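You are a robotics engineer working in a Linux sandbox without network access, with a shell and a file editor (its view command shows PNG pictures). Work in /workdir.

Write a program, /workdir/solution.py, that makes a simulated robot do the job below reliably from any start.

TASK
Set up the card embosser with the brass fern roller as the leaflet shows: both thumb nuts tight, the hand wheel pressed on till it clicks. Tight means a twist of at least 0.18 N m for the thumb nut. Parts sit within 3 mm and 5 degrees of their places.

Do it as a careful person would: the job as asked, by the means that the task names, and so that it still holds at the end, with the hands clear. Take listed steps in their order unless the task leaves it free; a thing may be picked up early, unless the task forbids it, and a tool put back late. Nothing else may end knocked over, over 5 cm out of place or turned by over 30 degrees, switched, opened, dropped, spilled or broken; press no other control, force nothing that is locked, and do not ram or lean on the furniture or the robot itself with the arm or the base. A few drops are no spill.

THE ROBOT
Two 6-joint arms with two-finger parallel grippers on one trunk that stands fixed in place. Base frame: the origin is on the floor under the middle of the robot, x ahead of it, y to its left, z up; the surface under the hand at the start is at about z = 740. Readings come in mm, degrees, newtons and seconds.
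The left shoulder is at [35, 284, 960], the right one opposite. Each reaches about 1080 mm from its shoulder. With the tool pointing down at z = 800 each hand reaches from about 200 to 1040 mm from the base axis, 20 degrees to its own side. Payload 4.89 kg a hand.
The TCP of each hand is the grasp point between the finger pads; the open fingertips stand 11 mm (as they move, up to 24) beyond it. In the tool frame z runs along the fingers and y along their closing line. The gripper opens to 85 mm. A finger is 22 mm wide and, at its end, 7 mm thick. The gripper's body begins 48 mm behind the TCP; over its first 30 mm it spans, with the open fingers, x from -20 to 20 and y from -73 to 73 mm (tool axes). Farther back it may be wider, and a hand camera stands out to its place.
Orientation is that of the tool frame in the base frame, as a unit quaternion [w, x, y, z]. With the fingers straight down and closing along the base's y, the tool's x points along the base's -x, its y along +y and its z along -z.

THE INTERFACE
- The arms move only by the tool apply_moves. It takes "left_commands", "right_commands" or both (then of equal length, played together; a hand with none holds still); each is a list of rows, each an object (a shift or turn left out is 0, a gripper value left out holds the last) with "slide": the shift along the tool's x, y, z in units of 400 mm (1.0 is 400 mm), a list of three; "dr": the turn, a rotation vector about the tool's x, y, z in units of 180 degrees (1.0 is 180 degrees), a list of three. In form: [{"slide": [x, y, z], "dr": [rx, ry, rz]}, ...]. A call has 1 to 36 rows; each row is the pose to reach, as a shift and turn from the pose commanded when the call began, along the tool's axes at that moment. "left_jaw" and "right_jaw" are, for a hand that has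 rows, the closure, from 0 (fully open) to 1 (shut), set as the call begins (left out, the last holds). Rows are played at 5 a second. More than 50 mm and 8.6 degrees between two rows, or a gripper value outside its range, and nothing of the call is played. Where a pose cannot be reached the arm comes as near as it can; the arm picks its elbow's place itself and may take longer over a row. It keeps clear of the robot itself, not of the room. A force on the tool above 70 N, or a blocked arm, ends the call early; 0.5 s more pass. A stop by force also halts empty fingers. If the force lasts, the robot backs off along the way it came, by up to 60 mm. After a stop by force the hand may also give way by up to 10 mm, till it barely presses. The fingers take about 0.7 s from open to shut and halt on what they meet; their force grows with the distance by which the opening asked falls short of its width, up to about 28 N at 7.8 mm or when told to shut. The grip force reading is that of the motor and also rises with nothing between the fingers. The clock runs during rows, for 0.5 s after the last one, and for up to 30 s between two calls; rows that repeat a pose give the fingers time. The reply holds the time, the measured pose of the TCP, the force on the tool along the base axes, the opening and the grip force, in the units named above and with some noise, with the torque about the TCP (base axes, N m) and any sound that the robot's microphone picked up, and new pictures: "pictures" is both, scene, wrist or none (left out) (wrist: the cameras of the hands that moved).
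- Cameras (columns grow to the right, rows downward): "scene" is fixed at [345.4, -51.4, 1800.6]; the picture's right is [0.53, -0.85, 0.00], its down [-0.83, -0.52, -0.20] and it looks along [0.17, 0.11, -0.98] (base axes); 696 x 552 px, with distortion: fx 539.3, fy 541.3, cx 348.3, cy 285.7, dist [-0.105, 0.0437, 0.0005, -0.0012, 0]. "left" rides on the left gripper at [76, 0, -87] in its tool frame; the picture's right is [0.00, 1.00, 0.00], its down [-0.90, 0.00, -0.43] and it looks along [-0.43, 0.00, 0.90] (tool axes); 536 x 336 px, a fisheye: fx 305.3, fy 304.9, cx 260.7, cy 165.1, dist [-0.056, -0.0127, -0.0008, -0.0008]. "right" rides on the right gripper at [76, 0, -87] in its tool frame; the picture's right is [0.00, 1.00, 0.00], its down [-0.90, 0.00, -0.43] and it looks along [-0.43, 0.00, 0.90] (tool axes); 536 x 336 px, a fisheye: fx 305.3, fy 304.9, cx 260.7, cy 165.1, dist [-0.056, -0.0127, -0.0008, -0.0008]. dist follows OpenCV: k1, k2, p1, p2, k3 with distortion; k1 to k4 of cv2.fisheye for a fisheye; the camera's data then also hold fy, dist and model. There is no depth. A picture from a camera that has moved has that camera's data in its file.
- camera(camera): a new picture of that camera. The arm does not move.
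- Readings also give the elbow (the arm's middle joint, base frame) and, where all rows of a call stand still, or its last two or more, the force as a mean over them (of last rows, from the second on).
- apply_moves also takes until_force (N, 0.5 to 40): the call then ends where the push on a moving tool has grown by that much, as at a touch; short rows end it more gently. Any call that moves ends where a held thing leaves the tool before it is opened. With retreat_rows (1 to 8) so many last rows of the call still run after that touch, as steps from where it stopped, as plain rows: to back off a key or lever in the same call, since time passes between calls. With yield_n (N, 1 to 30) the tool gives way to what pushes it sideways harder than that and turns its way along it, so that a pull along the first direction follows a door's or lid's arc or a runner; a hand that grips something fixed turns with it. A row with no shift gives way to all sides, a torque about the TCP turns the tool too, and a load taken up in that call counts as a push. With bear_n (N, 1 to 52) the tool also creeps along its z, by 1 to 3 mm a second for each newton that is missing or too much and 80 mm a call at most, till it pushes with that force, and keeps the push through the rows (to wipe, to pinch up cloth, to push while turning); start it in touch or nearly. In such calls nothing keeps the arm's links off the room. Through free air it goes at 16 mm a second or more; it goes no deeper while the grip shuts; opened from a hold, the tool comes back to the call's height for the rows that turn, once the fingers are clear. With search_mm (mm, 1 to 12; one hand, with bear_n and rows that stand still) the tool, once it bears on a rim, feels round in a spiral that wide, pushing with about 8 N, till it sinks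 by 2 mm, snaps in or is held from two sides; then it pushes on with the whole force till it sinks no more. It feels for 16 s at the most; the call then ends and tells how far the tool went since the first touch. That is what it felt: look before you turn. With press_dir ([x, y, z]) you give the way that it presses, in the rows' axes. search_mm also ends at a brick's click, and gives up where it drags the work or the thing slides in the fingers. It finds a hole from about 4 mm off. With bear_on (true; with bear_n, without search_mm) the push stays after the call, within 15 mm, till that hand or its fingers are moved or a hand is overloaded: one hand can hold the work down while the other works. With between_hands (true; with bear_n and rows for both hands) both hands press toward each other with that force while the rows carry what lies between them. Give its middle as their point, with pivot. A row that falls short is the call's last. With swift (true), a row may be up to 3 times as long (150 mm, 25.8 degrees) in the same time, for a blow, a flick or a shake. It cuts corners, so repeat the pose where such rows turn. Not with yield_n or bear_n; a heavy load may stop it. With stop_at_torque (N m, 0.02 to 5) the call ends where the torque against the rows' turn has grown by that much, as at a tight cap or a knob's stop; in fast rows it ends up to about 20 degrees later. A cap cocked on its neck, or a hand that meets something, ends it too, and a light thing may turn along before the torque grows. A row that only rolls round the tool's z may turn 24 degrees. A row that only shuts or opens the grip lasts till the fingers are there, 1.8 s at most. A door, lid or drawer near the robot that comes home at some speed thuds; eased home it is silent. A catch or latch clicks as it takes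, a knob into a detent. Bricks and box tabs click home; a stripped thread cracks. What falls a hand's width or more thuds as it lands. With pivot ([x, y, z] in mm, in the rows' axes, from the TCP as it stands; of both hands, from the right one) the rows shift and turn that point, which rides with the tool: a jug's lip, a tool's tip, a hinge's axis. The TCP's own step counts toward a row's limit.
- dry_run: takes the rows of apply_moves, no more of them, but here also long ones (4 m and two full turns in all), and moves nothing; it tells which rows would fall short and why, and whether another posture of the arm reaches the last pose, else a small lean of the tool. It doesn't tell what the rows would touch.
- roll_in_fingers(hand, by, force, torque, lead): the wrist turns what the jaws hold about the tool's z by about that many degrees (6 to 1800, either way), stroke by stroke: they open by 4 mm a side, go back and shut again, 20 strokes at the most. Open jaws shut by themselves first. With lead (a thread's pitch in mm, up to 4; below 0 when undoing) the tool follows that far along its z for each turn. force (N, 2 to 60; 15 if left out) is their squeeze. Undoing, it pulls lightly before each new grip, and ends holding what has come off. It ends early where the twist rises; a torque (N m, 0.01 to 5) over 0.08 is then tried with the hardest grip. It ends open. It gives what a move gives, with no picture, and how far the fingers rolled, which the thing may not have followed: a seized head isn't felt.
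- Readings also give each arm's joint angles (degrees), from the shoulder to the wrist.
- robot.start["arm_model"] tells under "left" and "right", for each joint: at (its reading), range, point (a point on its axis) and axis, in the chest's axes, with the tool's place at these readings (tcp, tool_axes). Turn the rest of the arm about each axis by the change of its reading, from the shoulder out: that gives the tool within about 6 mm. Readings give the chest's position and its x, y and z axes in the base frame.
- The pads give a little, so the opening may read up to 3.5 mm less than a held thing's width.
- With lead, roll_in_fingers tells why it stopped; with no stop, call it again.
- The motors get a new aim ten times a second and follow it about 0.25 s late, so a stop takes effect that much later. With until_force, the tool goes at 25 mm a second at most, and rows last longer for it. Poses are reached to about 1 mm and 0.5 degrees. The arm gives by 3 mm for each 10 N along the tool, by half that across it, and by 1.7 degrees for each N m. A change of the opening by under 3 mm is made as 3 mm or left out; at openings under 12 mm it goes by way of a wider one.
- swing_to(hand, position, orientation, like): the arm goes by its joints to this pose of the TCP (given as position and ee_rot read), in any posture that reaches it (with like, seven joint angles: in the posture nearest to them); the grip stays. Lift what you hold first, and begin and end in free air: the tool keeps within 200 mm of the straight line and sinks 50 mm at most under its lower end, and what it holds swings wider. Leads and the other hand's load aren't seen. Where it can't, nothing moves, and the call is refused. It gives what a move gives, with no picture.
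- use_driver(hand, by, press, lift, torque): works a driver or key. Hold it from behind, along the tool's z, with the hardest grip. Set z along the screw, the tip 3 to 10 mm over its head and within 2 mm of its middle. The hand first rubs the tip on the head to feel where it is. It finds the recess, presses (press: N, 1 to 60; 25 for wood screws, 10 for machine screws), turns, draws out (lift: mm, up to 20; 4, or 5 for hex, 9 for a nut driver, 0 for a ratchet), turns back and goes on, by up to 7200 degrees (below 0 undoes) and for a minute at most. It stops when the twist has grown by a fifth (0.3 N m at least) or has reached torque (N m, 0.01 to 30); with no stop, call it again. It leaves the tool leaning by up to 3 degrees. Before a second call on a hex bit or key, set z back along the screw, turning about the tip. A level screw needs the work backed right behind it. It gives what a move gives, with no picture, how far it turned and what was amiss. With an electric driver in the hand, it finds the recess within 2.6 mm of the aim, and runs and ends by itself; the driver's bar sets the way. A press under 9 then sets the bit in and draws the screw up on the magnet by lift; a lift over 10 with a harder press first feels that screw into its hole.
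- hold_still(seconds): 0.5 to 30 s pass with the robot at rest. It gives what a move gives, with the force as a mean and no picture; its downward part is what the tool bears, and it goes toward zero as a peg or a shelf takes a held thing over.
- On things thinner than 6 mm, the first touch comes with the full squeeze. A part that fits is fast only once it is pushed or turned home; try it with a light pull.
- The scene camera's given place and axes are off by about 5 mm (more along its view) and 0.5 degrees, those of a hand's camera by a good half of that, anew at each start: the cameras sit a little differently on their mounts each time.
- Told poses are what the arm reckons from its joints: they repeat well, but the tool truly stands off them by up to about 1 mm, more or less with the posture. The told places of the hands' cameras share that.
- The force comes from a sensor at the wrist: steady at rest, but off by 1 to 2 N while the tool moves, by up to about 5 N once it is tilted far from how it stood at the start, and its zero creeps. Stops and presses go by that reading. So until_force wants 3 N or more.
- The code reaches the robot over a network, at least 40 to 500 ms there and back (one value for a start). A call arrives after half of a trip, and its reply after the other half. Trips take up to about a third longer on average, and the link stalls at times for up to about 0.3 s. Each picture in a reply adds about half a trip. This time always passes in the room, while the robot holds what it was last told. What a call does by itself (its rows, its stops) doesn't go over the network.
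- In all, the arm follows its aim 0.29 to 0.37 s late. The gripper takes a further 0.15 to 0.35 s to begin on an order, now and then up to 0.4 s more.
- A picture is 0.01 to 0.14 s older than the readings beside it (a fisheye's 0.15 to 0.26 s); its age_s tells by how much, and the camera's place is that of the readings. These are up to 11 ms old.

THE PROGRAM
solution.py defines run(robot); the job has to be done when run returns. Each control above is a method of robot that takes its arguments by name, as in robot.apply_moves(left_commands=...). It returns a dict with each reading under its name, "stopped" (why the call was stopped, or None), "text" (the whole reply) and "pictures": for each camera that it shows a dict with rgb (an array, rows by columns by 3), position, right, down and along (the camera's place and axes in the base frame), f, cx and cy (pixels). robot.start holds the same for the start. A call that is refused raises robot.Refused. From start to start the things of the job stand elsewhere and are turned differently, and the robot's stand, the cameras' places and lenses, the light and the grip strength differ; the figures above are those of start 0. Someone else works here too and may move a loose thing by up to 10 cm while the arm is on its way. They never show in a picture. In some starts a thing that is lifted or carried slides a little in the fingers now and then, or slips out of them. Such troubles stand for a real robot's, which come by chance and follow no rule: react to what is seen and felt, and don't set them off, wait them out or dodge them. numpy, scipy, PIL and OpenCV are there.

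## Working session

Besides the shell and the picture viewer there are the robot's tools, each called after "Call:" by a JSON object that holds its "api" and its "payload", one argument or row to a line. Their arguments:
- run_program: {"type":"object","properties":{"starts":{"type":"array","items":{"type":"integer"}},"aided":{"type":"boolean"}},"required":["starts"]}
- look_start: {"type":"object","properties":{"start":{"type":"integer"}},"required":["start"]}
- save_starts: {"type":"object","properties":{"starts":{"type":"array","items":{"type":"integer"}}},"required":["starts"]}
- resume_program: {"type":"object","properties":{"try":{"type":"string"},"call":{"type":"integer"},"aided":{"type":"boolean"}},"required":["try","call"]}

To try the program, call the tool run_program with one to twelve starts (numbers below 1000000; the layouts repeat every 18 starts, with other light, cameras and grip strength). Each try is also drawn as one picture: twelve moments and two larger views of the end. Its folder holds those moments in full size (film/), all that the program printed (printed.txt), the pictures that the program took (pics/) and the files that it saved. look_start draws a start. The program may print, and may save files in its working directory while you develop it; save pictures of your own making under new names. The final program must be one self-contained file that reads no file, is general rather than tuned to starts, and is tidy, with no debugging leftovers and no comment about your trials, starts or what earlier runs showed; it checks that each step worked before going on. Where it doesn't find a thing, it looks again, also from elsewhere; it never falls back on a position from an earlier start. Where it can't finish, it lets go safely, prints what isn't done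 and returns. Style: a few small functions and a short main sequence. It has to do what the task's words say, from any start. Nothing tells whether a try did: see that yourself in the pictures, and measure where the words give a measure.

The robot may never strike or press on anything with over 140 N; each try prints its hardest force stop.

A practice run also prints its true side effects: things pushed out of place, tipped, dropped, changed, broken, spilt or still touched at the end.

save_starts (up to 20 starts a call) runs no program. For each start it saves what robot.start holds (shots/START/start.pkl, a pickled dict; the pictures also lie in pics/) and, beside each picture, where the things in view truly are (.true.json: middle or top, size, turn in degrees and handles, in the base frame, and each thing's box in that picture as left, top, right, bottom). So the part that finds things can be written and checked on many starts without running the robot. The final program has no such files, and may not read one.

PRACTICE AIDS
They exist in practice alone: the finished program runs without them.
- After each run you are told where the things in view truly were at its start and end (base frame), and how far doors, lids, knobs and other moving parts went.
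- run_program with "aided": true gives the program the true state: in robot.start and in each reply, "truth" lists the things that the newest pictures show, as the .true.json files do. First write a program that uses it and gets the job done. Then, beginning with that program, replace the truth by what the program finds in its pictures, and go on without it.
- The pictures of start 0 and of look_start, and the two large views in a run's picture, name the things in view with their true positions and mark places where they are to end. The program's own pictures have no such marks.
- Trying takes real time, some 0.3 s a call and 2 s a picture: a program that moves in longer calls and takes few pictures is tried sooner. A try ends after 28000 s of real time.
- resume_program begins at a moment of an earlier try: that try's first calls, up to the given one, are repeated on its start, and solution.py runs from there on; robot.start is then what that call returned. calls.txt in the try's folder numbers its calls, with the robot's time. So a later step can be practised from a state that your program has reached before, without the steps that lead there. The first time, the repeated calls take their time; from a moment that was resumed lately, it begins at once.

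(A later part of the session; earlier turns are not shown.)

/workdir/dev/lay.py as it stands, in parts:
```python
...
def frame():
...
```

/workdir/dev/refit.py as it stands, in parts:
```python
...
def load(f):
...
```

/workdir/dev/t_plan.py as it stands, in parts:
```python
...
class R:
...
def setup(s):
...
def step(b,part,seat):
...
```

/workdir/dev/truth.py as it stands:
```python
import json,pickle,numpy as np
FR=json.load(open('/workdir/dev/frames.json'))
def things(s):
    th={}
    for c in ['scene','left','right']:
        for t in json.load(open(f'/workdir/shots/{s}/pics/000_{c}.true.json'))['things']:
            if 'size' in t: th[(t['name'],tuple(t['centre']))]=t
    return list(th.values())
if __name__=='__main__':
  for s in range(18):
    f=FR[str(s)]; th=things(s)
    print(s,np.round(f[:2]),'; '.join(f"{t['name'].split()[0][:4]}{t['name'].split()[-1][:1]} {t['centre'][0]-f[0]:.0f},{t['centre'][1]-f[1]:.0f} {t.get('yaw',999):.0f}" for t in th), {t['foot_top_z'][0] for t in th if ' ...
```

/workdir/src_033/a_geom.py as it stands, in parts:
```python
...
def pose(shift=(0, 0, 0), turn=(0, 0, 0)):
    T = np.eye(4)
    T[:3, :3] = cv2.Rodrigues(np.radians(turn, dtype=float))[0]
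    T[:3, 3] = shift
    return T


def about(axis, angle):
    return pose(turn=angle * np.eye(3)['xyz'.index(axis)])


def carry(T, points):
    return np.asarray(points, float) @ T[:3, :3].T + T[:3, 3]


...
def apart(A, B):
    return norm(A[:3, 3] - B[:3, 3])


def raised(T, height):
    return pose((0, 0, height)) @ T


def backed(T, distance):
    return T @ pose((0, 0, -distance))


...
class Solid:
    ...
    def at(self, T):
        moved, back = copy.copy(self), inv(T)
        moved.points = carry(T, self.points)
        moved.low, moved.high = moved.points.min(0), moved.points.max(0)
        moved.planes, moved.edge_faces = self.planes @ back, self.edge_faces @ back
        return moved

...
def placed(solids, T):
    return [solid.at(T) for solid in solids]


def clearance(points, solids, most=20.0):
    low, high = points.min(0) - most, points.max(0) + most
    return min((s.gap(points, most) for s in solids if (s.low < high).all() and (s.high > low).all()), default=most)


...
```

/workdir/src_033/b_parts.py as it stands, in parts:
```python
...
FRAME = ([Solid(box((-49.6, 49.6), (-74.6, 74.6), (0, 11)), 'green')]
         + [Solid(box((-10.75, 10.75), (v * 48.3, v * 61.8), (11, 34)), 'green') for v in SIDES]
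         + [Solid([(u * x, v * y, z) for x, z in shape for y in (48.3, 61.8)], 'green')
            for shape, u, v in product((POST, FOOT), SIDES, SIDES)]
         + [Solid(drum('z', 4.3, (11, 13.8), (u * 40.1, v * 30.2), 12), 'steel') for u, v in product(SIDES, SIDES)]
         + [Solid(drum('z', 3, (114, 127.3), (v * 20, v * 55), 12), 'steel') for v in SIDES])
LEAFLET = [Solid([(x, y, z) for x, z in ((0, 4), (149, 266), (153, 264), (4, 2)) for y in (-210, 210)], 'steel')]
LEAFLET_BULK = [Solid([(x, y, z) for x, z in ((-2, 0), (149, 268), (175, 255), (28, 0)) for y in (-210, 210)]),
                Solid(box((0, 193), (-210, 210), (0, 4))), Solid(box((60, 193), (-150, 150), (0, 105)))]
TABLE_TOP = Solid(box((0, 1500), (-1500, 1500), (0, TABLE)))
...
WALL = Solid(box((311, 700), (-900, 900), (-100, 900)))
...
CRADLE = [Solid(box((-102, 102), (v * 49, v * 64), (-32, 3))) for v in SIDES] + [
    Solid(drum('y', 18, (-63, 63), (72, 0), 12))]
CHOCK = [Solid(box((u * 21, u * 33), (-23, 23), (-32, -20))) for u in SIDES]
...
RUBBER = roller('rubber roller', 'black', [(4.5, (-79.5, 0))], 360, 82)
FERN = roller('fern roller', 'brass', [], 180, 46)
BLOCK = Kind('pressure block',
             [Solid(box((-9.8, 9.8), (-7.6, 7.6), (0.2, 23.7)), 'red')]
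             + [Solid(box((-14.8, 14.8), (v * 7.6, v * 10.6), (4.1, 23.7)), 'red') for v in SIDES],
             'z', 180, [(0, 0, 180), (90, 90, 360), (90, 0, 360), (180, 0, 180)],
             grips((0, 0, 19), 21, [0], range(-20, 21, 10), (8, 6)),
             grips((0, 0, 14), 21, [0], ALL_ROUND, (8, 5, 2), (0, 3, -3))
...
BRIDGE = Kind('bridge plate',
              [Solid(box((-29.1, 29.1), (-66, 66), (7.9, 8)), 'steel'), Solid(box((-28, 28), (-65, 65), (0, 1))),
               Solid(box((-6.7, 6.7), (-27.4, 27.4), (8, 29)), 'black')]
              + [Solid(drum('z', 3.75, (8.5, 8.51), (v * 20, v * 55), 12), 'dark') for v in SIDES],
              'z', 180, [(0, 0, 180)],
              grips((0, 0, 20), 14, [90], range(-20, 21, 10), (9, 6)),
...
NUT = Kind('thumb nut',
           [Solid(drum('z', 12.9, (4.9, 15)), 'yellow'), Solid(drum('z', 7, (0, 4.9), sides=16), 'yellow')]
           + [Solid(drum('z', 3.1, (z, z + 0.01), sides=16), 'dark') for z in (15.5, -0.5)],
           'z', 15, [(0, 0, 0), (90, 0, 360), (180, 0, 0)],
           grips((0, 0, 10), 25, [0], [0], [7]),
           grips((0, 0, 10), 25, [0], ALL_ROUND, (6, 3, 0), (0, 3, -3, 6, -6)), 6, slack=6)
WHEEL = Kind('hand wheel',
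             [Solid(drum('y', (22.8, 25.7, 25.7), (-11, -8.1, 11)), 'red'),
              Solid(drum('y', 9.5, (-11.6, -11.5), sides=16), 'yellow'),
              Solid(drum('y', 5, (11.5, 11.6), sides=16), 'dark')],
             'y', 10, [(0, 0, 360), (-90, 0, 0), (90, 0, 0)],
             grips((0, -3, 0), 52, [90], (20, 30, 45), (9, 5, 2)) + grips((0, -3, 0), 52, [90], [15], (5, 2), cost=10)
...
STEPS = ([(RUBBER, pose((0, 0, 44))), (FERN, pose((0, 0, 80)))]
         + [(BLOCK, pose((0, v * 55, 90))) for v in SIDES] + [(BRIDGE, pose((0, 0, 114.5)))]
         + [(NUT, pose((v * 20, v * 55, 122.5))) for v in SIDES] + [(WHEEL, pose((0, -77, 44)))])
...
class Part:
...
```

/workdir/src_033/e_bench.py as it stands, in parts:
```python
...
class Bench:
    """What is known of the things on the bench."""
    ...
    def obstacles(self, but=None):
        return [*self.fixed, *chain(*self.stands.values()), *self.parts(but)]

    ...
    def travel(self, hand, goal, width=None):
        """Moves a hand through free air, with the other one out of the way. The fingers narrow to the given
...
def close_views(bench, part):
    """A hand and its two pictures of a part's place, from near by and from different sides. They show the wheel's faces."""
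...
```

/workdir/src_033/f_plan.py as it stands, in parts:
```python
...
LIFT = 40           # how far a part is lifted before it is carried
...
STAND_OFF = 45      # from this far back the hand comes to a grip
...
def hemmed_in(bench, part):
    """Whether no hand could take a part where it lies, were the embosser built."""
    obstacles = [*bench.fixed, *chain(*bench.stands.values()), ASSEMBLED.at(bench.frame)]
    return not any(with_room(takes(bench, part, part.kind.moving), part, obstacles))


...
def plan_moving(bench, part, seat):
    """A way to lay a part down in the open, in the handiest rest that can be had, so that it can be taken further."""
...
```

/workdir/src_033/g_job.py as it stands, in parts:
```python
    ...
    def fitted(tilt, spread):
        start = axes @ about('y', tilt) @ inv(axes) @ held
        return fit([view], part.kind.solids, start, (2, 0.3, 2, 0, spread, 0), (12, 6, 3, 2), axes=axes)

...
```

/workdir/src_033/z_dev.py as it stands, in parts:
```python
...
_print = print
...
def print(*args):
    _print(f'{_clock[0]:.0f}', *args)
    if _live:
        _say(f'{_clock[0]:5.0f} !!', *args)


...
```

```bash
cd /workdir; cat src/f_plan.py src/g_job.py
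```

```text
# ---------------------------------------------------------------- choosing hands and grips

LIFT = 40           # how far a part is lifted before it is carried
DROP = 2.5          # how far a part may be let fall where the fingers meet the table first
STAND_OFF = 45      # from this far back the hand comes to a grip
LINE_UP = 12        # this far clear of the embosser a part is lined up with its seat
UNWOUND, WOUND = 145, -120      # a stroke on a nut takes the wrist from one of these rolls to the other


@dataclass(eq=False)
class Plan:
    cost: float
    hand: Hand
    grip: Grip
    start: np.ndarray = None    # the part where it lies, in axes that suit the grip
    goal: np.ndarray = None     # the part where it is taken to


def by_cost(plans):
    return sorted((plan for plan in plans if plan.cost < np.inf), key=lambda plan: plan.cost)


def from_above(at, grip):
    return lean_of(at @ grip.tool) < MOST_LEAN and carry(at, grip.tips)[:, 2].min() > TABLE + 1.2


def grip_room(hand, at, grip, obstacles):
    """How much room a hand has while it comes to a part that lies so, grips it and lifts it."""
    tool = at @ grip.tool
    stages = [(backed(tool, back), grip.opening) for back in (0, 20, STAND_OFF)]
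    stages += [(raised(tool, lift), grip.width) for lift in (0, LIFT / 2, LIFT)]
    if max(hand.effort(T) for T, _ in stages) == np.inf or hand.room(tool, grip.opening, [TABLE_TOP]) < 1:
        return -np.inf
    return min(hand.room(*stage, [s for s in obstacles if s is not TABLE_TOP]) for stage in stages)


def takes(bench, part, choices):
    """The ways in which a hand reaches these grips on a part where it lies, whatever stands round it.
    A way like one that has failed costs more, and is left out once it has failed three times."""
    def cost(hand, T):
        failed = sum(apart(T, miss) < 15 and norm(turn_of(inv(miss) @ T)) < 25 for miss in hand.misses)
        return hand.effort(T) + (20 * failed if failed < 3 else np.inf)

    starts = [(part.at @ turn, grip) for turn, grip in product(part.kind.turns, choices)]
    return by_cost(Plan(grip.cost + cost(hand, start @ grip.tool), hand, grip, start)
                   for start, grip in starts if from_above(start, grip) for hand in bench.hands)


def with_room(plans, part, obstacles):
    """Those of the plans that have room to take the part; the less room, the more they cost."""
    for plan in plans:
        room = grip_room(plan.hand, plan.start, plan.grip, obstacles)
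        if room > 2.5 and plan.hand.room(plan.start @ plan.grip.tool, plan.grip.opening, part.solids) > 2:
            plan.cost += 2 * max(12 - room, 0)
            yield plan


def eased(plan, obstacles):
    """The plan with the hand turned a little off square to the part, where that gives it more room."""
    tips = pose((0, 0, fingertip(plan.grip.width) - 4))

    def turned(turn):
        skew = norm(turn[::2])
        grip = Grip(plan.grip.tool @ tips @ pose(turn=turn) @ inv(tips), plan.grip.width + skew / 8, plan.grip.cost)
        room = grip_room(plan.hand, plan.start, grip, obstacles) if from_above(plan.start, grip) else -np.inf
        return min(room, 6) - skew / 8, turn, Plan(plan.cost + skew, plan.hand, grip, plan.start)

    best = turned(np.zeros(3))
    for spread in np.linspace(8, 1, 80):
        best = max(best, turned(np.clip(np.random.normal(best[1], spread), -15, 15)), key=lambda tried: tried[0])
    return best[2]


def hemmed_in(bench, part):
    """Whether no hand could take a part where it lies, were the embosser built."""
    obstacles = [*bench.fixed, *chain(*bench.stands.values()), ASSEMBLED.at(bench.frame)]
    return not any(with_room(takes(bench, part, part.kind.moving), part, obstacles))


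def seating(hand, kind, grip, seat, obstacles):
    """How a hand that holds a part so best brings it into its seat. The cost is infinite if it can't."""
    def poses(goal):
        return [way_in(kind, goal, distance) @ grip.tool for distance in (0, kind.entry + LINE_UP)]

    def cost(goal):
        unwound = abs(hand.roll(goal @ grip.tool) - UNWOUND) / 5 if kind is NUT else 0
        return max(map(hand.effort, poses(goal))) + unwound

    goals = [hand.frame @ seat @ turn for turn in kind.turns]
    for plan in by_cost(Plan(cost(goal), hand, grip, goal=goal) for goal in goals if from_above(goal, grip)):
        room = min(hand.room(T, grip.width + 6, obstacles) for T in poses(plan.goal))
        if room > 1.5:
            plan.cost += 3 * max(4 - room, 0)
            return plan
    return Plan(np.inf, hand, grip)


def plan_fitting(bench, part, seat, obstacles, tries=12):
    """The best way to take a part straight to its seat, or None."""
    ending = lru_cache(None)(lambda hand, grip: seating(hand, part.kind, grip, seat, obstacles))
    plans = [Plan(p.cost + ending(p.hand, p.grip).cost, p.hand, p.grip, p.start, ending(p.hand, p.grip).goal)
             for p in takes(bench, part, part.kind.fitting)]
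    return next(iter(by_cost(islice(with_room(by_cost(plans), part, obstacles), tries))), None)


def free_places(bench, part):
    """Places in the open on the bench, the handiest first; those near its front edge count as less so."""
    others = [s for s in bench.obstacles(part) if s is not TABLE_TOP]
    places = [np.r_[carry(bench.frame, (x, y, 0))[:2], TABLE]
              for x, y in product((-130, -100, -60, -20), range(-340, 341, 40))]
    gaps = [clearance(place[None] + 10 * UP, others, 100) for place in places]
    costs = [norm(place - part.at[:3, 3]) / 8 + norm(place - bench.frame[:3, 3]) / 8 - gap - place[0] / 3
             for place, gap in zip(places, gaps)]
    return [places[i] for i in np.argsort(costs)[:10] if gaps[i] > 40]


@lru_cache(None)
def laid(kind, rank, grip):
    """How a part in this grip is best laid in the rest of this rank, or None if it can't be."""
    lying = [kind.lying(*kind.rests[rank][:2]) @ turn for turn in kind.turns]
    return min((T for T in lying if from_above(raised(T, TABLE + DROP), grip)
                and carry(T @ grip.tool, hand_skin(round(grip.opening)))[:, 2].min() + DROP > 1),
               default=None, key=lambda T: lean_of(T @ grip.tool))


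def turnings(bench, part, rank, obstacles, cramped=False):
    """The ways with room to take a part so that it can be laid in the rest of this rank. Where it is cramped,
    the roomiest of the deep grips are eased."""
    ways = takes(bench, part, [grip for grip in part.kind.moving if laid(part.kind, rank, grip) is not None])
    if cramped:
        deep = sorted((way for way in ways if way.grip.cost < 15), key=lambda way: grip_room(way.hand, way.start, way.grip, obstacles))
        ways = [eased(way, obstacles) for way in deep[-16:]]
    plans = [Plan(way.cost + lean_of(goal @ way.grip.tool) / 2, way.hand, way.grip, way.start, goal)
             for way in ways if (goal := laid(part.kind, rank, way.grip)) is not None]
    return with_room(by_cost(plans), part, obstacles)


def plan_moving(bench, part, seat):
    """A way to lay a part down in the open, in the handiest rest that can be had, so that it can be taken further."""
    kind, obstacles, places = part.kind, bench.obstacles(part), free_places(bench, part)
    others = [solid for solid in obstacles if solid is not TABLE_TOP]

    def leads_on(moved, rank):
        return (plan_fitting(bench, moved, seat, obstacles, 1)
                or any(any(turnings(bench, moved, better, obstacles)) for better in range(rank)))

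    for cramped, rank in product((False, True), range(len(kind.rests))):
        for plan, place in product(by_cost(islice(turnings(bench, part, rank, obstacles, cramped), 12))[:4], places):
            goals = [pose(place, (0, 0, yaw)) @ plan.goal for yaw in range(0, 360, 30)]
            for goal in sorted(goals, key=lambda goal: plan.hand.effort(goal @ plan.grip.tool)):
                if (grip_room(plan.hand, raised(goal, DROP), plan.grip, obstacles) > 10
                        and clearance(carry(goal, kind.skin), others) >= 20 and leads_on(Part(kind, goal), rank)):
                    return Plan(plan.cost, plan.hand, plan.grip, plan.start, goal)
    raise Trouble(f'no hand can take the {kind.name} where it lies')


# ---------------------------------------------------------------- handling the parts

TIGHT, AMPLE = 0.21, 0.28       # N m; the task asks for 0.18
FLATS = 24.8        # a nut reads narrower than this when it is held by its flats
# Where a part is tried, in turn, from the place that the pictures give for its seat.
NUDGES = ((0, 0), (0, 0), (0, 1), (0, -1), (1, 0), (-1, 0), (0, 2), (0, -2))


def let_go(hand, opening, distance=STAND_OFF):
    """Opens the fingers so wide and draws them back."""
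    if hand.load:
        hand.load.at, hand.load = hand.at @ hand.hold, None
    hand.play([hand.at] * 3 + hand.line(hand.at, backed(hand.at, distance), 15), opening)


def close_on(hand, at, grip, opening):
    """Comes down round a part that lies so and grips it."""
    tool = at @ grip.tool
    above = backed(tool, 22)
    hand.play(hand.line(hand.at, above) + hand.line(above, tool, 6) + [tool], until_force=8)
    if apart(hand.at, tool) < 2.5:
        hand.play([hand.at] * 3, 0)
        log('  gripped', inv(tool) @ hand.at, hand.width, hand.reply[hand.name + '_grasp_force'], hand.force)  #DEV
        if abs(hand.width - grip.width) < 3.5:
            return
    hand.misses.append(tool)
    let_go(hand, opening)
    raise Trouble('the fingers did not close on the part')


def onto_flats(hand, at, grip, obstacles):
    """Grips a nut anew, turned a little where there is room, till the pads lie on two of its flats. Gives its pose."""
    turns, misfit = np.arange(-22, 23, 2), 0
    for _ in range(3):
        misfit += (26 * np.cos(np.radians(22.5 - abs(turns))) - hand.width) ** 2
        turn = turns[misfit.argmin()]
        if hand.width < FLATS or grip_room(hand, at @ about('z', turn), grip, obstacles) < 3:
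            break
        at, turns = at @ about('z', turn), (turns - turn + 22.5) % 45 - 22.5
        let_go(hand, grip.opening, 22)
        close_on(hand, at, grip, grip.opening)
    return at


def take(bench, part, plan):
    """Takes a last look at a part, grips it and lifts it."""
    hand, grip = plan.hand, plan.grip
    bench.travel(hand, backed(plan.start @ grip.tool, STAND_OFF), grip.opening)
    at, score = fit([hand.look()], part.kind.solids, plan.start, (2, 2, 0.05, 0, 0, 0.5), (8, 4, 2), bench.covers(part))
    log('take', hand.name, part.kind.name, score, inv(plan.start) @ at, 'tool', at @ grip.tool, lean_of(at @ grip.tool))  #DEV
    if score < part.score / 2 or apart(at, plan.start) > 5:
        hand.misses.append(plan.start @ grip.tool)
        raise Trouble(f'the {part.kind.name} is no longer where it was')
    close_on(hand, at, grip, grip.opening)
    part.at = onto_flats(hand, at, grip, bench.obstacles(part)) if grip in NUT.fitting else at
    miss = inv(hand.at) @ part.at @ grip.tool
    hand.load, hand.hold = part, pose(miss[:3, 3] * (1, 0, 1), turn_of(miss) * (0, 1, 0)) @ inv(grip.tool)
    hand.go(raised(hand.at, LIFT), step=15)


def check_hold(hand, view):
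    """Measures how the part sits in the fingers, in case it has slid."""
    part, held = hand.load, hand.at @ hand.hold
    axes = pose(carry(held, part.kind.body).mean(0), turn_of(hand.at))

    def fitted(tilt, spread):
        start = axes @ about('y', tilt) @ inv(axes) @ held
        return fit([view], part.kind.solids, start, (2, 0.3, 2, 0, spread, 0), (12, 6, 3, 2), axes=axes)

    level = fitted(0, 0)
    tilted = max((fitted(tilt, 6) for tilt in ((0,) if level[1] > 0.4 else range(-40, 41, 10))), key=lambda f: f[1])
    at, score = tilted if tilted[1] > level[1] + 0.1 else level
    log('  hold', level[1], inv(axes) @ level[0] @ inv(held) @ axes, tilted[1], inv(axes) @ tilted[0] @ inv(held) @ axes)  #DEV
    if score > 0.25:
        hand.hold = inv(hand.at) @ at


def lower(hand, depth):
    """Lowers the held part till it touches, and lets go of it."""
    hand.go(raised(hand.at, -depth), step=5, until_force=4)
    log('  set down', hand.at @ hand.hold, hand.force)  #DEV
    let_go(hand, hand.width + 12)


def put_down(bench, hand, place):
    bench.travel(hand, raised(place, 25) @ inv(hand.hold))
    lower(hand, 29)


def carry_low(bench, hand, place):
    """Takes the held part to a place over the frame. It stays close over the bench till it is beside the frame."""
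    goal, height = place @ inv(hand.hold), (hand.at @ hand.hold)[2, 3] - TABLE
    if place[2, 3] > TABLE + height + 20:
        obstacles, load = bench.obstacles(hand.load), [carry(hand.hold, hand.load.kind.skin)]
        spots = [carry(bench.frame, (x, v * y, height)) for x, y, v in product(range(20, -101, -20), range(115, 240, 20), SIDES)]
        feet = sorted((pose(spot - place[:3, 3]) @ goal for spot in spots), key=lambda T: hand.toll(hand.at, T) + 2 * hand.toll(T, goal))
        for foot in islice((T for T in feet if hand.effort(T) < np.inf and hand.room(T, hand.width, obstacles, load) > 18), 1):
            bench.travel(hand, foot)
    bench.travel(hand, goal)


def line_up(bench, hand, goal):
    """Brings the held part just short of its seat. Gives the seat as it is seen from there."""
    part = hand.load
    carry_low(bench, hand, way_in(part.kind, goal, part.kind.entry + LINE_UP))
    view = hand.look()
    check_hold(hand, view)
    blockers = placed(part.kind.solids, hand.at @ hand.hold) + bench.parts(part)
    frame, score = fit([view], FRAME, hand.frame, (0.2, 0.2, 0, 0, 0, 0.05), (3, 2), blockers)
    log('  frame here', score, inv(hand.frame) @ frame)  #DEV
    return frame @ inv(hand.frame) @ goal


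def turn_about(hand, axes, angle, step, **options):
    """Turns the hand about the z of the given axes."""
    angles = np.linspace(0, angle, int(abs(angle) / step) + 2)[1:]
    hand.play([axes @ about('z', a) @ inv(axes) @ hand.at for a in (*angles, angle)], **options)


def threaded(hand, stud):
    """Turns the held nut onto its stud, and tries it with a light pull."""
    turn_about(hand, stud, WOUND - hand.roll(hand.at), 8.4, bear_n=4, stop_at_torque=0.1)
    turned = hand.at
    hand.go(raised(turned, 4.5), step=1)
    log('  pulled', hand.at[2, 3] - turned[2, 3], hand.force, inv(stud) @ turned @ hand.hold)  #DEV
    if hand.at[2, 3] > turned[2, 3] + 2:
        return False
    hand.go(raised(hand.at, -3))
    return True


def feed(hand, seat, inward):
    """Moves the held part toward its seat for as long as light touches let it on. Gives the way that is left."""
    kind, goal, short = hand.load.kind, pose(1.5 * inward) @ seat @ inv(hand.hold), np.inf
    while True:
        if kind is WHEEL and short < kind.entry:    # it has met the end of the shaft
            hand.bear(5, inward, search_mm=3)
        else:
            hand.go(goal, step=4, until_force=6, yield_n=2)
        before, short = short, (seat - hand.at @ hand.hold)[:3, 3] @ inward
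        log('  in', inv(seat) @ hand.at @ hand.hold, hand.force)  #DEV
        if short < kind.slack + 2 or short > before - 1:
            return short
        goal = pose((short + 1.5) * inward) @ hand.at


def insert(bench, hand, goal):
    """Brings the held part into its seat by sight and by feel, and lets go of it there."""
    kind = hand.load.kind
    inward = goal[:3, 3] - way_in(kind, goal, 1)[:3, 3]
    for x, y in NUDGES:
        seat = pose((x, 0, y) if kind is WHEEL else (x, y, 0)) @ line_up(bench, hand, goal)
        hand.settle(way_in(kind, seat, kind.entry + 2) @ inv(hand.hold))
        log('  lined up', inv(seat) @ hand.at @ hand.hold, hand.force)  #DEV
        short = feed(hand, seat, inward)
        if short < max(kind.slack + 2, 5) and (kind is not NUT or threaded(hand, seat)):
            return let_go(hand, hand.width + 7)
        hand.go(pose(-inward * (kind.entry + LINE_UP - short)) @ hand.at, step=15)
    raise Trouble(f'the {kind.name} does not go into its seat')


def fastening(bench, part, seat, choices):
    """The best hand and grip for working on a part in its seat."""
    plans = by_cost(seating(hand, part.kind, grip, seat, bench.obstacles(part)) for hand, grip in product(bench.hands, choices))
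    if not plans:
        raise Trouble(f'no hand reaches the {part.kind.name}')
    return plans[0].hand, plans[0].grip, plans[0].goal


def draw_tight(hand, idle):
    """Turns a snug nut on in small steps till the twist is ample or the pads ride off its flats. Gives the twist that it bore."""
    twists, peak = [0], 0
    while len(twists) < 26 and hand.roll(hand.at) > WOUND - 43 and peak < (AMPLE if hand.width < FLATS else TIGHT):
        turn_about(hand, hand.at, 3, 8)
        twists.append(hand.torque[2] - idle)
        peak = np.mean(sorted(twists)[-2:])
        log('    twist', twists[-1], hand.roll(hand.at), hand.width)  #DEV
    return peak


def tighten(bench, nut, seat):
    """Screws a nut down stroke by stroke. Between strokes the fingers pass over the bridge's handle."""
    hand, grip, at = fastening(bench, nut, seat, NUT.fitting)
    bench.travel(hand, backed(at @ grip.tool, 25), 31)
    for _ in range(10):
        idle = hand.torque[2]
        close_on(hand, raised(at, 1), grip, 31)
        turn_about(hand, hand.at, hand.roll(hand.at) - WOUND, 14, stop_at_torque=0.1)
        log('  stroke', hand.roll(hand.at), inv(at @ grip.tool)[:3] @ hand.at[:, 3], hand.force, hand.torque, hand.width)  #DEV
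        nut.fast = bool(hand.stopped) and draw_tight(hand, idle) >= TIGHT
        let_go(hand, 31, 25)
        if nut.fast:
            return
        turn_about(hand, hand.at, -((UNWOUND + 10 - hand.roll(hand.at)) // 45 * 45), 22.6)
        at = at @ about('z', hand.roll(hand.at) - hand.roll(at @ grip.tool))
    raise Trouble('the thumb nut does not get tight')


def press_home(bench, wheel, seat):
    """Presses on the wheel's cap with the fingertips, harder and harder till it clicks."""
    hand, grip, at = fastening(bench, wheel, seat, PRESSING)
    bench.travel(hand, way_in(WHEEL, at, WHEEL.entry + LINE_UP) @ grip.tool, 0)
    hand.go(at @ grip.tool, step=4, until_force=5)
    for force in range(10, 43, 4):
        hand.bear(force, at[:3, 1])
        log('  press', force, inv(at @ grip.tool) @ hand.at, hand.force, hand.heard)  #DEV
        if 'snap' in hand.heard or 'click' in hand.heard:
            wheel.fast = True
            break
    hand.go(pose(-40 * at[:3, 1]) @ hand.at, step=10)


def recover(bench):
    """After a mishap: puts a held part back or down, and reckons where a lost one has fallen."""
    for hand in bench.hands:
        with suppress(Trouble):
            if hand.load:
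                put_down(bench, hand, hand.load.at)
        with suppress(Trouble):
            if hand.load:
                lower(hand, 180)
        if hand.lost:
            part, hand.lost = hand.lost, None
            fall = first_crossing(bench.obstacles(part), part.middle, part.middle - UP)[0]
            part.at = raised(part.at, -max(fall - 10, 0))
            let_go(hand, 30, 30)


# ---------------------------------------------------------------- the job

def persist(bench, step, part, seat):
    """Finds a part and works on it, again and again till the step says that it is done."""
    mishaps = 0
    for _ in range(30):
        try:
            find(bench, part, seat)
            if step(bench, part, seat):
                return
        except Trouble as trouble:
            print(f'Trying again: {trouble}.')
            recover(bench)
            mishaps += 1
            if mishaps == 10:
                break
    raise Trouble(f'the {part.kind.name} could not be fitted')


def move_clear(bench, part, seat):
    """Lays a part in the open if the embosser, once built, would bar the way to it."""
    if not hemmed_in(bench, part):
        return True
    plan = plan_moving(bench, part, seat)
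    take(bench, part, plan)
    put_down(bench, plan.hand, plan.goal)


def in_seat(part, seat):
    kind, goal = part.kind, part.frame @ seat
    off = min(apart(part.at, way_in(kind, goal, short)) for short in np.linspace(0, 0 if part.fast else kind.slack, 7))
    log('in seat?', off, kind.askance(part.at, goal), inv(goal) @ part.at)  #DEV
    return off < 3 and kind.askance(part.at, goal) < 5


def fit_part(bench, part, seat):
    """Takes a part one move nearer to being in its seat, and fast where it has to be. True if it is so already."""
    fasten = {NUT: tighten, WHEEL: press_home}.get(part.kind)
    if not in_seat(part, seat):
        part.fast = False
        fitting = plan_fitting(bench, part, seat, bench.obstacles(part))
        plan = fitting or plan_moving(bench, part, seat)
        take(bench, part, plan)
        (insert if fitting else put_down)(bench, plan.hand, plan.goal)
    elif fasten and not part.fast:
        fasten(bench, part, seat)
    else:
        return True


def prepare(bench):
    find_frame(bench)
    lookouts = look_round(bench)
    views = list(islice(lookouts, 2))
    if not find_leaflet(bench, views) and not find_leaflet(bench, views + [next(lookouts)]):
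        raise Trouble('the leaflet is not to be seen')
    for hand in bench.hands:
        calibrate(bench, hand)
    bench.frame = bench.hands[1].frame
    find_leaflet(bench, views)
    survey(bench, chain(views, lookouts))
    dump(bench)  #DEV


def assemble(bench):
    for part in bench.loose:
        if hemmed_in(bench, part):
            with suppress(Trouble):
                persist(bench, move_clear, part, dict(STEPS)[part.kind])
    for kind, seat in STEPS:
        place = bench.frame @ seat
        part = min((p for p in bench.loose if p.kind is kind), key=lambda p: apart(p.at, place), default=Part(kind, place))
        persist(bench, fit_part, part, seat)
        bench.loose = [p for p in bench.loose if p is not part]
        bench.fitted.append(Part(kind, place))


def run(robot):
    bench = Bench(robot)
    try:
        prepare(bench)
        assemble(bench)
        print('The embosser is set up.')
    except Trouble as trouble:
        print(f'Stopped: {trouble}. Not fitted:', ', '.join(kind.name for kind, _ in STEPS[len(bench.fitted):]))
    for hand in bench.hands:
        with suppress(Trouble):
            bench.travel(hand, hand.home)
```

```bash
cd /workdir; cat dev/t_plan.py; cat dev/t_plan3.py; cat src/z_dev.py; cat dev/rev.sh; cat dev/ed.py
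```

```text
import sys,time,pickle
sys.path.insert(0,'/workdir'); sys.path.insert(0,'/workdir/dev')
import solution as S
from solution import *
from truth import things,FR
K={k.name:k for k,_ in STEPS}
class R:
    Refused=KeyError
    def __init__(s,st): s.start=st
def play(self,poses,width=None,**o):
    prev=self.at
    for T in poses:
        d=inv(prev)@T; assert norm(d[:3,3])<50 and norm(turn_of(d))<8.6,(d,); prev=T
        if self.load:
            p=carry(inv(self.frame),(T@self.hold)[:3,3]); stats['minx']=min(stats['minx'],p[0]); stats['maxz']=max(stats['maxz'],p[2]); stats['rows']+=1; stats.setdefault('path',[]).append(p)
    self.at=poses[-1]
    if width is not None: self.width=width
Hand.play=play; Hand.look=lambda s:None
stats=dict(minx=0,maxz=0,rows=0)
def setup(s):
    b=Bench(R(pickle.load(open(f'/workdir/shots/{s}/start.pkl','rb'))))
    b.frame=pose((*FR[str(s)][:2],741))
    for h in b.hands: h.frame=b.frame
    leaf=b.frame@pose((86,0,0))
    for t in things(s):
        n=t['name']; c=t['centre']; y=t.get('yaw',0)
        if n=='embosser leaflet': leaf=pose((c[0]-102,c[1],740),(0,0,y+90))
        if n not in K: continue
        k=K[n]
        if k in(RUBBER,FERN):
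            T=pose(c,(0,0,y))
            if k is RUBBER: T=T@pose((0,8.5,0))
        elif k is WHEEL: T=pose(c,(0,0,y+180))
        elif k is NUT: T=pose((*c[:2],740))
        else: T=pose((*c[:2],740),(0,0,y+90))
        b.loose.append(Part(k,T,0.8))
        b.fixed+=placed({FERN:CRADLE,WHEEL:CHOCK}.get(k,[]),T)
    b.tall=placed(FRAME,b.frame)+placed(LEAFLET,leaf)
    b.fixed+=placed(FRAME,b.frame)+[WALL.at(b.frame)]+placed(LEAFLET_BULK,leaf)
    return b
def step(b,part,seat):
    kind=part.kind; out=[]
    for _ in range(6):
        t=time.time()
        n=len(close_views(b,part)[1])
        f=plan_fitting(b,part,seat,b.obstacles(part)); p=f or plan_moving(b,part,seat)
        h,g=p.hand,p.grip
        room=grip_room(h,p.start,g,b.obstacles(part))
        b.travel(h,backed(p.start@g.tool,STAND_OFF),g.opening)
        h.at=raised(p.start@g.tool,LIFT); h.load=part; h.hold=inv(g.tool); h.width=g.width
        stats.update(minx=0,maxz=0,rows=0)
        stats['path']=[]
        if f: carry_low(b,h,way_in(kind,p.goal,kind.entry+LINE_UP))
        else: b.travel(h,raised(p.goal,25)@g.tool)
        P=np.array(stats['path']); hi=P[P[:,2]>P[0,2]+30]
        out.append(f"{'fit' if f else 'MOVE'} {h.name[0]} v{n} c{p.cost:.0f}/{g.cost:.0f} room{room:.0f} lean{lean_of(p.start@g.tool):.0f}>{lean_of(p.goal@g.tool):.0f} rows{stats['rows']} high{len(hi)} from{hi[0].round().astype(int) if len(hi) else ''} minx{hi[:,0].min() if len(hi) else 0:.0f} x{stats['minx']:.0f} z{stats['maxz']:.0f} {time.time()-t:.1f}s"+('' if f else S._fmt(inv(b.frame)@p.goal)))
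        h.load=None; part.at=p.goal; h.at=backed(p.goal@g.tool,STAND_OFF); h.width=g.width+7
        if f: break
    assert len(close_views(b,part)[1])==2
    if kind in(NUT,WHEEL):
        h,g,at=fastening(b,part,seat,NUT.fitting if kind is NUT else PRESSING)
        b.travel(h,way_in(kind,at,30)@g.tool,31 if kind is NUT else 0)
        out.append(f'fasten {h.name[0]} roll{h.roll(at@g.tool):.0f} lean{lean_of(at@g.tool):.0f} st{h.stretch(at@g.tool):.0f}')
    b.loose.remove(part); b.fitted.append(part)
    return out
if __name__=='__main__':
  for s in map(int,sys.argv[1:]):
    b=setup(s); print('start',s)
    for kind,seat in STEPS:
        part=min((p for p in b.loose if p.kind is kind),key=lambda p:apart(p.at,b.frame@seat))
        try: print('  ',kind.name[:6],' | '.join(step(b,part,seat)))
        except Trouble as e:
            print('  ',kind.name,'TROUBLE',e)
            for h in b.hands: h.load=None; h.at=h.home
            part.at=b.frame@seat; b.loose.remove(part); b.fitted.append(part)
from t_far import *
from t_plan import step,stats
RUNS={}
for r in sorted(glob.glob('/workdir/runs/*/bench.pkl')):
    if int(r.split('/')[-2][:3])>=19: RUNS[int(r.split('start')[1].split('/')[0])%18]=r[:-10]
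for s in map(int,sys.argv[1:]):
    b=real(RUNS[s],s) if s in RUNS else t_plan.setup(s); print('layout',s,s in RUNS)
    for part in b.loose:
        if hemmed_in(b,part):
            try:
                p=plan_moving(b,part,dict(STEPS)[part.kind]); h,g=p.hand,p.grip; T=p.start@g.tool
                print('   early',part.kind.name,h.name,round(g.width,1),'room',round(grip_room(h,p.start,g,b.obstacles(part)),1),T[:3,2].round(2),T[:3,1].round(2),S._fmt(inv(b.frame)@p.goal))
                close_views(b,part); b.travel(h,backed(T,STAND_OFF),g.opening); h.at=raised(T,LIFT); h.load=part; h.hold=inv(g.tool); h.width=g.width
                b.travel(h,raised(p.goal,25)@g.tool); h.load=None; part.at=p.goal
            except Trouble as e: print('   early',part.kind.name,'TROUBLE',e)
    for kind,seat in STEPS:
        part=min((p for p in b.loose if p.kind is kind),key=lambda p:apart(p.at,b.frame@seat))
        try:
            o=step(b,part,seat)
            if True: print('  ',kind.name[:6],' | '.join(x for x in o if 'fasten' not in x))
        except Trouble as e:
            print('  ',kind.name,'TROUBLE',e)
            for h in b.hands: h.load=None; h.at=h.home
            part.at=b.frame@seat; b.loose.remove(part); b.fitted.append(part)


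import pickle as _pickle, sys as _sys, time as _time


def _fmt(a):
    if isinstance(a, np.ndarray) and a.shape == (4, 4):
        return '<' + ' '.join(f'{v:.1f}' for v in a[:3, 3]) + ' | ' + ' '.join(f'{v:.1f}' for v in turn_of(a)) + '>'
    if isinstance(a, np.ndarray):
        return '[' + ' '.join(f'{v:.2f}' for v in a.ravel()) + ']'
    if isinstance(a, (list, tuple)):
        return '(' + ', '.join(_fmt(v) for v in a) + ')'
    if isinstance(a, (float, np.floating)):
        return f'{a:.2f}'
    return str(a)


_clock, _count, _live = [0], [0], __name__ != 'solution'
_read = Hand.read


def _timed(self, reply):
    _clock[0] = reply.get('clock', 0)
    _read(self, reply)


Hand.read = _timed


def log(*args):
    if _live or getattr(log, 'on', False):
        _say(f'{_clock[0]:5.0f}', *[_fmt(a) for a in args])


_print = print


def _say(*args, end='\n'):
    _print(*args, end=end, file=open('log.txt', 'a') if _live else _sys.stdout)


def print(*args):
    _print(f'{_clock[0]:.0f}', *args)
    if _live:
        _say(f'{_clock[0]:5.0f} !!', *args)


def _plain(ss):
    return [s.__dict__ for s in ss]


def _views(views):
    return [({k: v for k, v in view.lens.items()}, view.told[:3, 3].copy(), view.mount.copy(), _plain(view.fingers)) for view in views]


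def keep(bench, views, part, seen):
    if _live:
        _count[0] += 1
        name = f'k{_count[0]:03d}_inspect'
        parts = lambda ps: [(p.kind.name, p.at.copy()) for p in ps if p is not part]
        _pickle.dump(dict(views=_views(views), frame=bench.frame, tall=_plain(bench.tall), fixed=_plain(bench.fixed + sum(bench.stands.values(), [])), loose=parts(bench.loose), fitted=parts(bench.fitted),
                          kind=part.kind.name, at=part.at.copy(), seen=seen and (seen.at, seen.score)), open(name + '.pkl', 'wb'))
        _say('   [' + name + ']', end=' ')


def dump(bench):
    if _live:
        _pickle.dump(dict(frame=bench.frame, frames=[h.frame for h in bench.hands], mounts=[h.mount for h in bench.hands], tall=_plain(bench.tall), fixed=_plain(bench.fixed),
                          loose=[(p.kind.name, p.at, p.score) for p in bench.loose], looks=_looks), open('bench.pkl', 'wb'))
        for p in bench.loose:
            log('part', p.kind.name, p.score, p.at, p.middle)


_looks, _look = [], Hand.look


def _noted(self):
    view = _look(self)
    if len(_looks) < 24:
        _looks.append((self.name, _sys._getframe(2).f_code.co_name, _views([view])[0]))
    return view


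Hand.look = _noted
_fit = fit


def fit(views, solids, T, spread, reaches, blockers=(), **options):
    before = _views(views) if 'mount_spread' in options else None
    result = _fit(views, solids, T, spread, reaches, blockers, **options)
    frame = _sys._getframe(1)
    caller = frame.f_code.co_name
    if caller == 'fitted' and spread[4] == 0:
        caller = 'hold'
    if _live and caller in ('take', 'hold', 'line_up', 'calibrate'):
        _count[0] += 1
        name = f'k{_count[0]:03d}_{caller}'
        _pickle.dump(dict(views=before or _views(views), solids=_plain(solids), T=T, spread=spread, reaches=reaches, blockers=_plain(blockers),
                          options=options, result=result), open(name + '.pkl', 'wb'))
        _say('   [' + name + ']', end=' ')
    return result
#!/bin/bash
# rev.sh run : short review of a batch
cd /workdir
for d in runs/$1_start*; do echo "== $d  takes: $(grep -c ' take ' $d/log.txt)  setdowns: $(grep -c 'set down' $d/log.txt) pulled: $(grep pulled $d/log.txt | awk '{printf "%s ", $3}') strokes: $(grep -c ' stroke ' $d/log.txt) snap: $(grep 'press.*snap' $d/log.txt | awk '{printf "%s ", $3}') other sounds: $(grep stopped $d/log.txt | grep -oE '(thud|crack|click)[a-z ]*' | tr '\n' ' ')"
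awk '/twist/{a=b; b=$3; w=$5; t=1; next} t{printf "   twist %s %s (%s);", a, b, w; t=0; a=""; b=""} END{print ""}' $d/log.txt
done
python3 dev/stat_in.py roller $1; python3 dev/stat_in.py 'block|bridge' $1; python3 dev/stat_in.py 'nut|wheel' $1
def sub(f,a,b):
    s=open('/workdir/src/'+f).read(); assert s.count(a)==1,(f,s.count(a),a); open('/workdir/src/'+f,'w').write(s.replace(a,b))
```

```bash
cd /workdir; cat dev/t_far.py | head -30; cat > dev/t_lay.py <<'E'
from t_plan import *
for s in range(18):
    b=setup(s); F=inv(b.frame)
    print(s,b.frame[:2,3].round(), ' '.join(f"{p.kind.name[:2]}({(F@p.at)[0,3]:.0f},{(F@p.at)[1,3]:.0f},{np.degrees(np.arctan2(p.at[1,0],p.at[0,0])):.0f})" for p in b.loose))
E
cd dev; python3 t_lay.py
```

```text
from refit import *
import t_plan
from truth import things
def real(run,layout):
    d=load_bench(run); b=t_plan.setup(layout)
    for h,f in zip(b.hands,d['frames']): h.frame=f
    stands=[s for p in b.loose for s in placed({FERN:CRADLE,WHEEL:CHOCK}.get(p.kind,[]),p.at)]
    b.frame=d["frame"]; find_leaflet(b,[v for n,c,v in d['looks'] if c=='look_round'][:2]); b.fixed+=stands
    return b
if __name__=='__main__':
  for s in (59,60,61,62):
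    b=real(f'/workdir/runs/019_start{s}',s%18)
    for p in b.loose:
        if p.at[0,3]>b.frame[0,3]+50 and p.kind not in(FERN,RUBBER):
            ways=takes(b,p,p.kind.moving)
            for nm,obs in(('now',b.obstacles(p)),('built',b.fixed+[ASSEMBLED.at(b.frame)])):
                rooms=sorted(((grip_room(w.hand,w.start,w.grip,obs),i) for i,w in enumerate(ways)),reverse=True)[:1]
                print(s,p.kind.name,S._fmt(p.at),nm,len(ways),[(round(r,1),round(ways[i].cost),ways[i].grip.width,round(lean_of(ways[i].start@ways[i].grip.tool))) for r,i in rooms])
0 0 [685.  78.] ru(-111,242,31) fe(-50,279,31) pr(-105,-349,-11) pr(138,-334,157) br(-117,-8,-171) th(-18,-259,0) th(-123,-239,0) ha(148,-260,38)
0 1 [735.  74.] ru(-143,299,5) fe(-71,304,5) pr(-137,-2,15) pr(33,-178,143) br(-61,-227,172) th(-125,-96,0) th(-131,-398,0) ha(111,-345,-39)
0 2 [782.  73.] ru(-96,302,6) fe(-24,310,6) pr(-98,-63,17) pr(-85,-253,-9) br(-36,-440,-79) th(53,-336,0) th(34,-115,0) ha(182,-322,11)
0 3 [833. 157.] ru(-144,320,2) fe(-72,323,2) pr(197,-286,161) pr(20,-322,90) br(-95,-192,117) th(221,-371,0) th(-119,-22,0) ha(86,-399,28)
0 4 [782. -27.] ru(-100,297,-23) fe(-34,270,-23) pr(-69,-274,-34) pr(-94,-80,150) br(76,-332,154) th(-155,-52,0) th(233,-256,0) ha(181,-323,5)
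0 5 [833. -76.] ru(-102,266,30) fe(-40,302,30) pr(-130,-347,-159) pr(-49,-196,-130) br(42,-283,7) th(67,17,0) th(-133,-97,0) ha(219,-265,-4)
0 6 [839. 125.] ru(-74,315,5) fe(-2,322,5) pr(-40,-394,119) pr(213,-251,-84) br(-105,-191,-39) th(-64,88,0) th(27,-333,0) ha(61,-241,-13)
0 7 [683. -28.] ru(-136,360,-7) fe(-64,350,-7) pr(-66,-382,-2) pr(26,-151,134) br(210,-377,-84) th(98,-342,0) th(-22,-249,0) ha(256,-203,-2)
0 8 [783. -23.] ru(-49,365,-2) fe(22,363,-2) pr(-101,-94,-82) pr(-19,-305,99) br(-12,-195,-8) th(172,-401,0) th(88,-345,0) ha(246,-262,12)
0 9 [685. -79.] ru(-137,294,-14) fe(-67,277,-14) pr(-43,-363,-26) pr(-104,61,-92) br(-20,-267,-63) th(151,-252,0) th(-128,-12,0) ha(228,-291,24)
0 10 [686. 122.] ru(18,311,-1) fe(90,310,-1) pr(-114,201,165) pr(-151,-402,-150) br(-8,-272,-38) th(148,-349,0) th(-102,14,0) ha(158,-253,4)
0 11 [833. -23.] ru(-128,322,4) fe(-56,326,4) pr(-37,143,-105) pr(21,-376,168) br(-142,-276,160) th(-36,-149,0) th(-27,-307,0) ha(84,-271,29)
0 12 [682.  25.] ru(17,332,8) fe(89,342,8) pr(-104,-73,-141) pr(46,-222,-61) br(8,-363,-177) th(-124,35,0) th(-29,-236,0) ha(178,-263,-10)
0 13 [734.  21.] ru(-113,212,27) fe(-49,245,27) pr(94,-216,-68) pr(-3,-333,101) br(-54,-227,-17) th(244,-281,0) th(-94,-79,0) ha(172,-236,-28)
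0 14 [734. -27.] ru(-53,359,2) fe(20,362,2) pr(155,-390,50) pr(-93,113,143) br(-24,-341,79) th(16,-130,0) th(-122,22,0) ha(137,-276,-4)
0 15 [835.  73.] ru(-142,273,10) fe(-70,286,10) pr(-76,119,6) pr(173,-360,60) br(-50,-153,32) th(-100,-324,0) th(56,-281,0) ha(192,-294,-16)
0 16 [828.  27.] ru(-51,360,-5) fe(22,353,-5) pr(-89,-286,10) pr(-11,-195,-158) br(75,-337,-178) th(-45,-399,0) th(-117,-67,0) ha(196,-312,32)
0 17 [683.  74.] ru(12,369,-1) fe(83,369,-1) pr(-153,15,51) pr(-24,119,-58) br(-90,-253,165) th(31,-353,0) th(93,-338,0) ha(88,-283,0)
```

```bash
cd /workdir/dev; cat > t_rand.py <<'E'
from t_plan import *
import t_plan
def layout(seed):
    r=np.random.default_rng(seed); u=r.uniform
    b=Bench(R(pickle.load(open('/workdir/shots/0/start.pkl','rb'))))
    b.frame=pose((r.choice([685,735,785,835]),r.choice([-75,-25,25,75,125,155]),741))
    for h in b.hands: h.frame=b.frame
    lx,ly=u(65,96),u(-40,90)
    leaf=b.frame@pose((lx,ly,-1),(0,0,u(-3,3)))
    b.tall=placed(FRAME,b.frame)+placed(LEAFLET,leaf)
    b.fixed+=placed(FRAME,b.frame)+[WALL.at(b.frame)]+placed(LEAFLET_BULK,leaf)
    def free(k,T,gap,extra=()):
        pts=np.vstack([carry(T,k.skin)]+[s.points for s in placed(extra,T)])
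        return clearance(pts,[s for s in b.obstacles() if s is not TABLE_TOP],60)>gap
    F=pose((*b.frame[:2,3],740))
    while True:
        T=F@pose((u(-72,90),u(245,369),32),(0,0,u(-25,31)))
        if free(FERN,T,10,CRADLE): break
    b.loose+=[Part(FERN,T,0.8),Part(RUBBER,T@pose((-72,0,0))@about('z',180*r.integers(2)*0),0.8)]
    b.fixed+=placed(CRADLE,T)
    while True:
        T=F@pose((u(61,256),u(-399,-203),32),(0,0,180+u(-40,40)))
        if free(WHEEL,T,20,CHOCK): break
    b.loose.append(Part(WHEEL,T,0.8)); b.fixed+=placed(CHOCK,T)
    for k in (BRIDGE,BLOCK,BLOCK,NUT,NUT):
        while True:
            T=F@pose((u(-155,244 if k is not BRIDGE else 210),u(-440,200),0),(0,0,u(0,360)))
            if free(k,T,22) and carry(inv(F)@T,k.corners)[:,0].min()>-178: break
        b.loose.append(Part(k,T,0.8))
    return b
if __name__=='__main__':
  for s in range(int(sys.argv[1]),int(sys.argv[2])):
    b=layout(s); F=inv(b.frame); t0=time.time(); msgs=[]
    desc=f"{s} {b.frame[:2,3].round()} "+' '.join(f"{p.kind.name[:2]}({(F@p.at)[0,3]:.0f},{(F@p.at)[1,3]:.0f},{np.degrees(np.arctan2(p.at[1,0],p.at[0,0])):.0f})" for p in b.loose)
    for part in b.loose:
        if hemmed_in(b,part):
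            try:
                p=plan_moving(b,part,dict(STEPS)[part.kind]); h,g=p.hand,p.grip; T=p.start@g.tool
                assert len(close_views(b,part)[1])==2
                b.travel(h,backed(T,STAND_OFF),g.opening); h.at=raised(T,LIFT); h.load=part; h.hold=inv(g.tool); h.width=g.width
                b.travel(h,raised(p.goal,25)@g.tool); h.load=None; part.at=p.goal; msgs.append('early '+part.kind.name[:2])
            except (Trouble,AssertionError) as e:
                msgs.append(f'early {part.kind.name} FAIL {e}')
                for h in b.hands: h.load=None; h.at=h.home
    for kind,seat in STEPS:
        part=min((p for p in b.loose if p.kind is kind),key=lambda p:apart(p.at,b.frame@seat)); where=(F@part.at)[:2,3].round()
        try:
            o=step(b,part,seat); m=sum('MOVE' in x for x in o)
            if m: msgs.append(f'{kind.name[:2]} moves {m}')
            if any(' v0 ' in x for x in o): msgs.append(f'{kind.name} NOVIEW')
        except (Trouble,AssertionError) as e:
            msgs.append(f'{kind.name} {where} TROUBLE {e}')
            for h in b.hands: h.load=None; h.at=h.home
            part.at=b.frame@seat; b.loose.remove(part); b.fitted.append(part)
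    S._print(desc if any('TROUBLE' in m or 'FAIL' in m or 'NOVIEW' in m for m in msgs) else s, msgs, f'{time.time()-t0:.0f}s',flush=True)
E
export OMP_NUM_THREADS=1 OPENBLAS_NUM_THREADS=1
(timeout 3000 python3 t_rand.py 0 30 > r1.txt 2>&1 &) ; (timeout 3000 python3 t_rand.py 30 60 > r2.txt 2>&1 &); sleep 560; cat r1.txt r2.txt
```

```text
0 [] 26s
1 [] 29s
2 ['pr moves 1', 'th moves 6', 'th moves 1'] 60s
3 [] 26s
4 [] 35s
5 ['th moves 1'] 35s
6 ['pr moves 1'] 29s
7 ['th moves 1', 'ha moves 1'] 32s
8 [] 29s
9 [] 34s
10 ['pr moves 1'] 28s
11 ['ha moves 1'] 32s
12 [] 26s
13 [835. 155.] fe(-59,362,9) ru(-131,351,9) ha(239,-206,163) br(142,-387,158) pr(-108,81,179) pr(-143,-57,-12) th(-108,-297,-162) th(-125,173,-123) ['early hand wheel FAIL no hand can take the hand wheel where it lies', 'br moves 1', 'hand wheel [ 239. -206.] TROUBLE no hand can take the hand wheel where it lies'] 24s
14 [] 31s
15 ['th moves 1', 'ha moves 1'] 27s
16 [] 25s
17 ['th moves 1'] 26s
30 ['ha moves 1'] 36s
31 ['th moves 1', 'th moves 1'] 33s
32 ['th moves 1', 'ha moves 1'] 30s
33 [] 26s
34 ['pr moves 1'] 40s
35 [] 33s
36 ['ha moves 1'] 33s
37 [] 30s
38 ['ha moves 1'] 34s
39 ['ha moves 1'] 28s
40 ['th moves 1'] 31s
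41 ['ha moves 1'] 30s
42 [] 29s
43 [] 25s
44 [] 25s
45 ['early pr', 'th moves 1'] 28s
46 [] 25s
47 ['ha moves 1'] 28s
```

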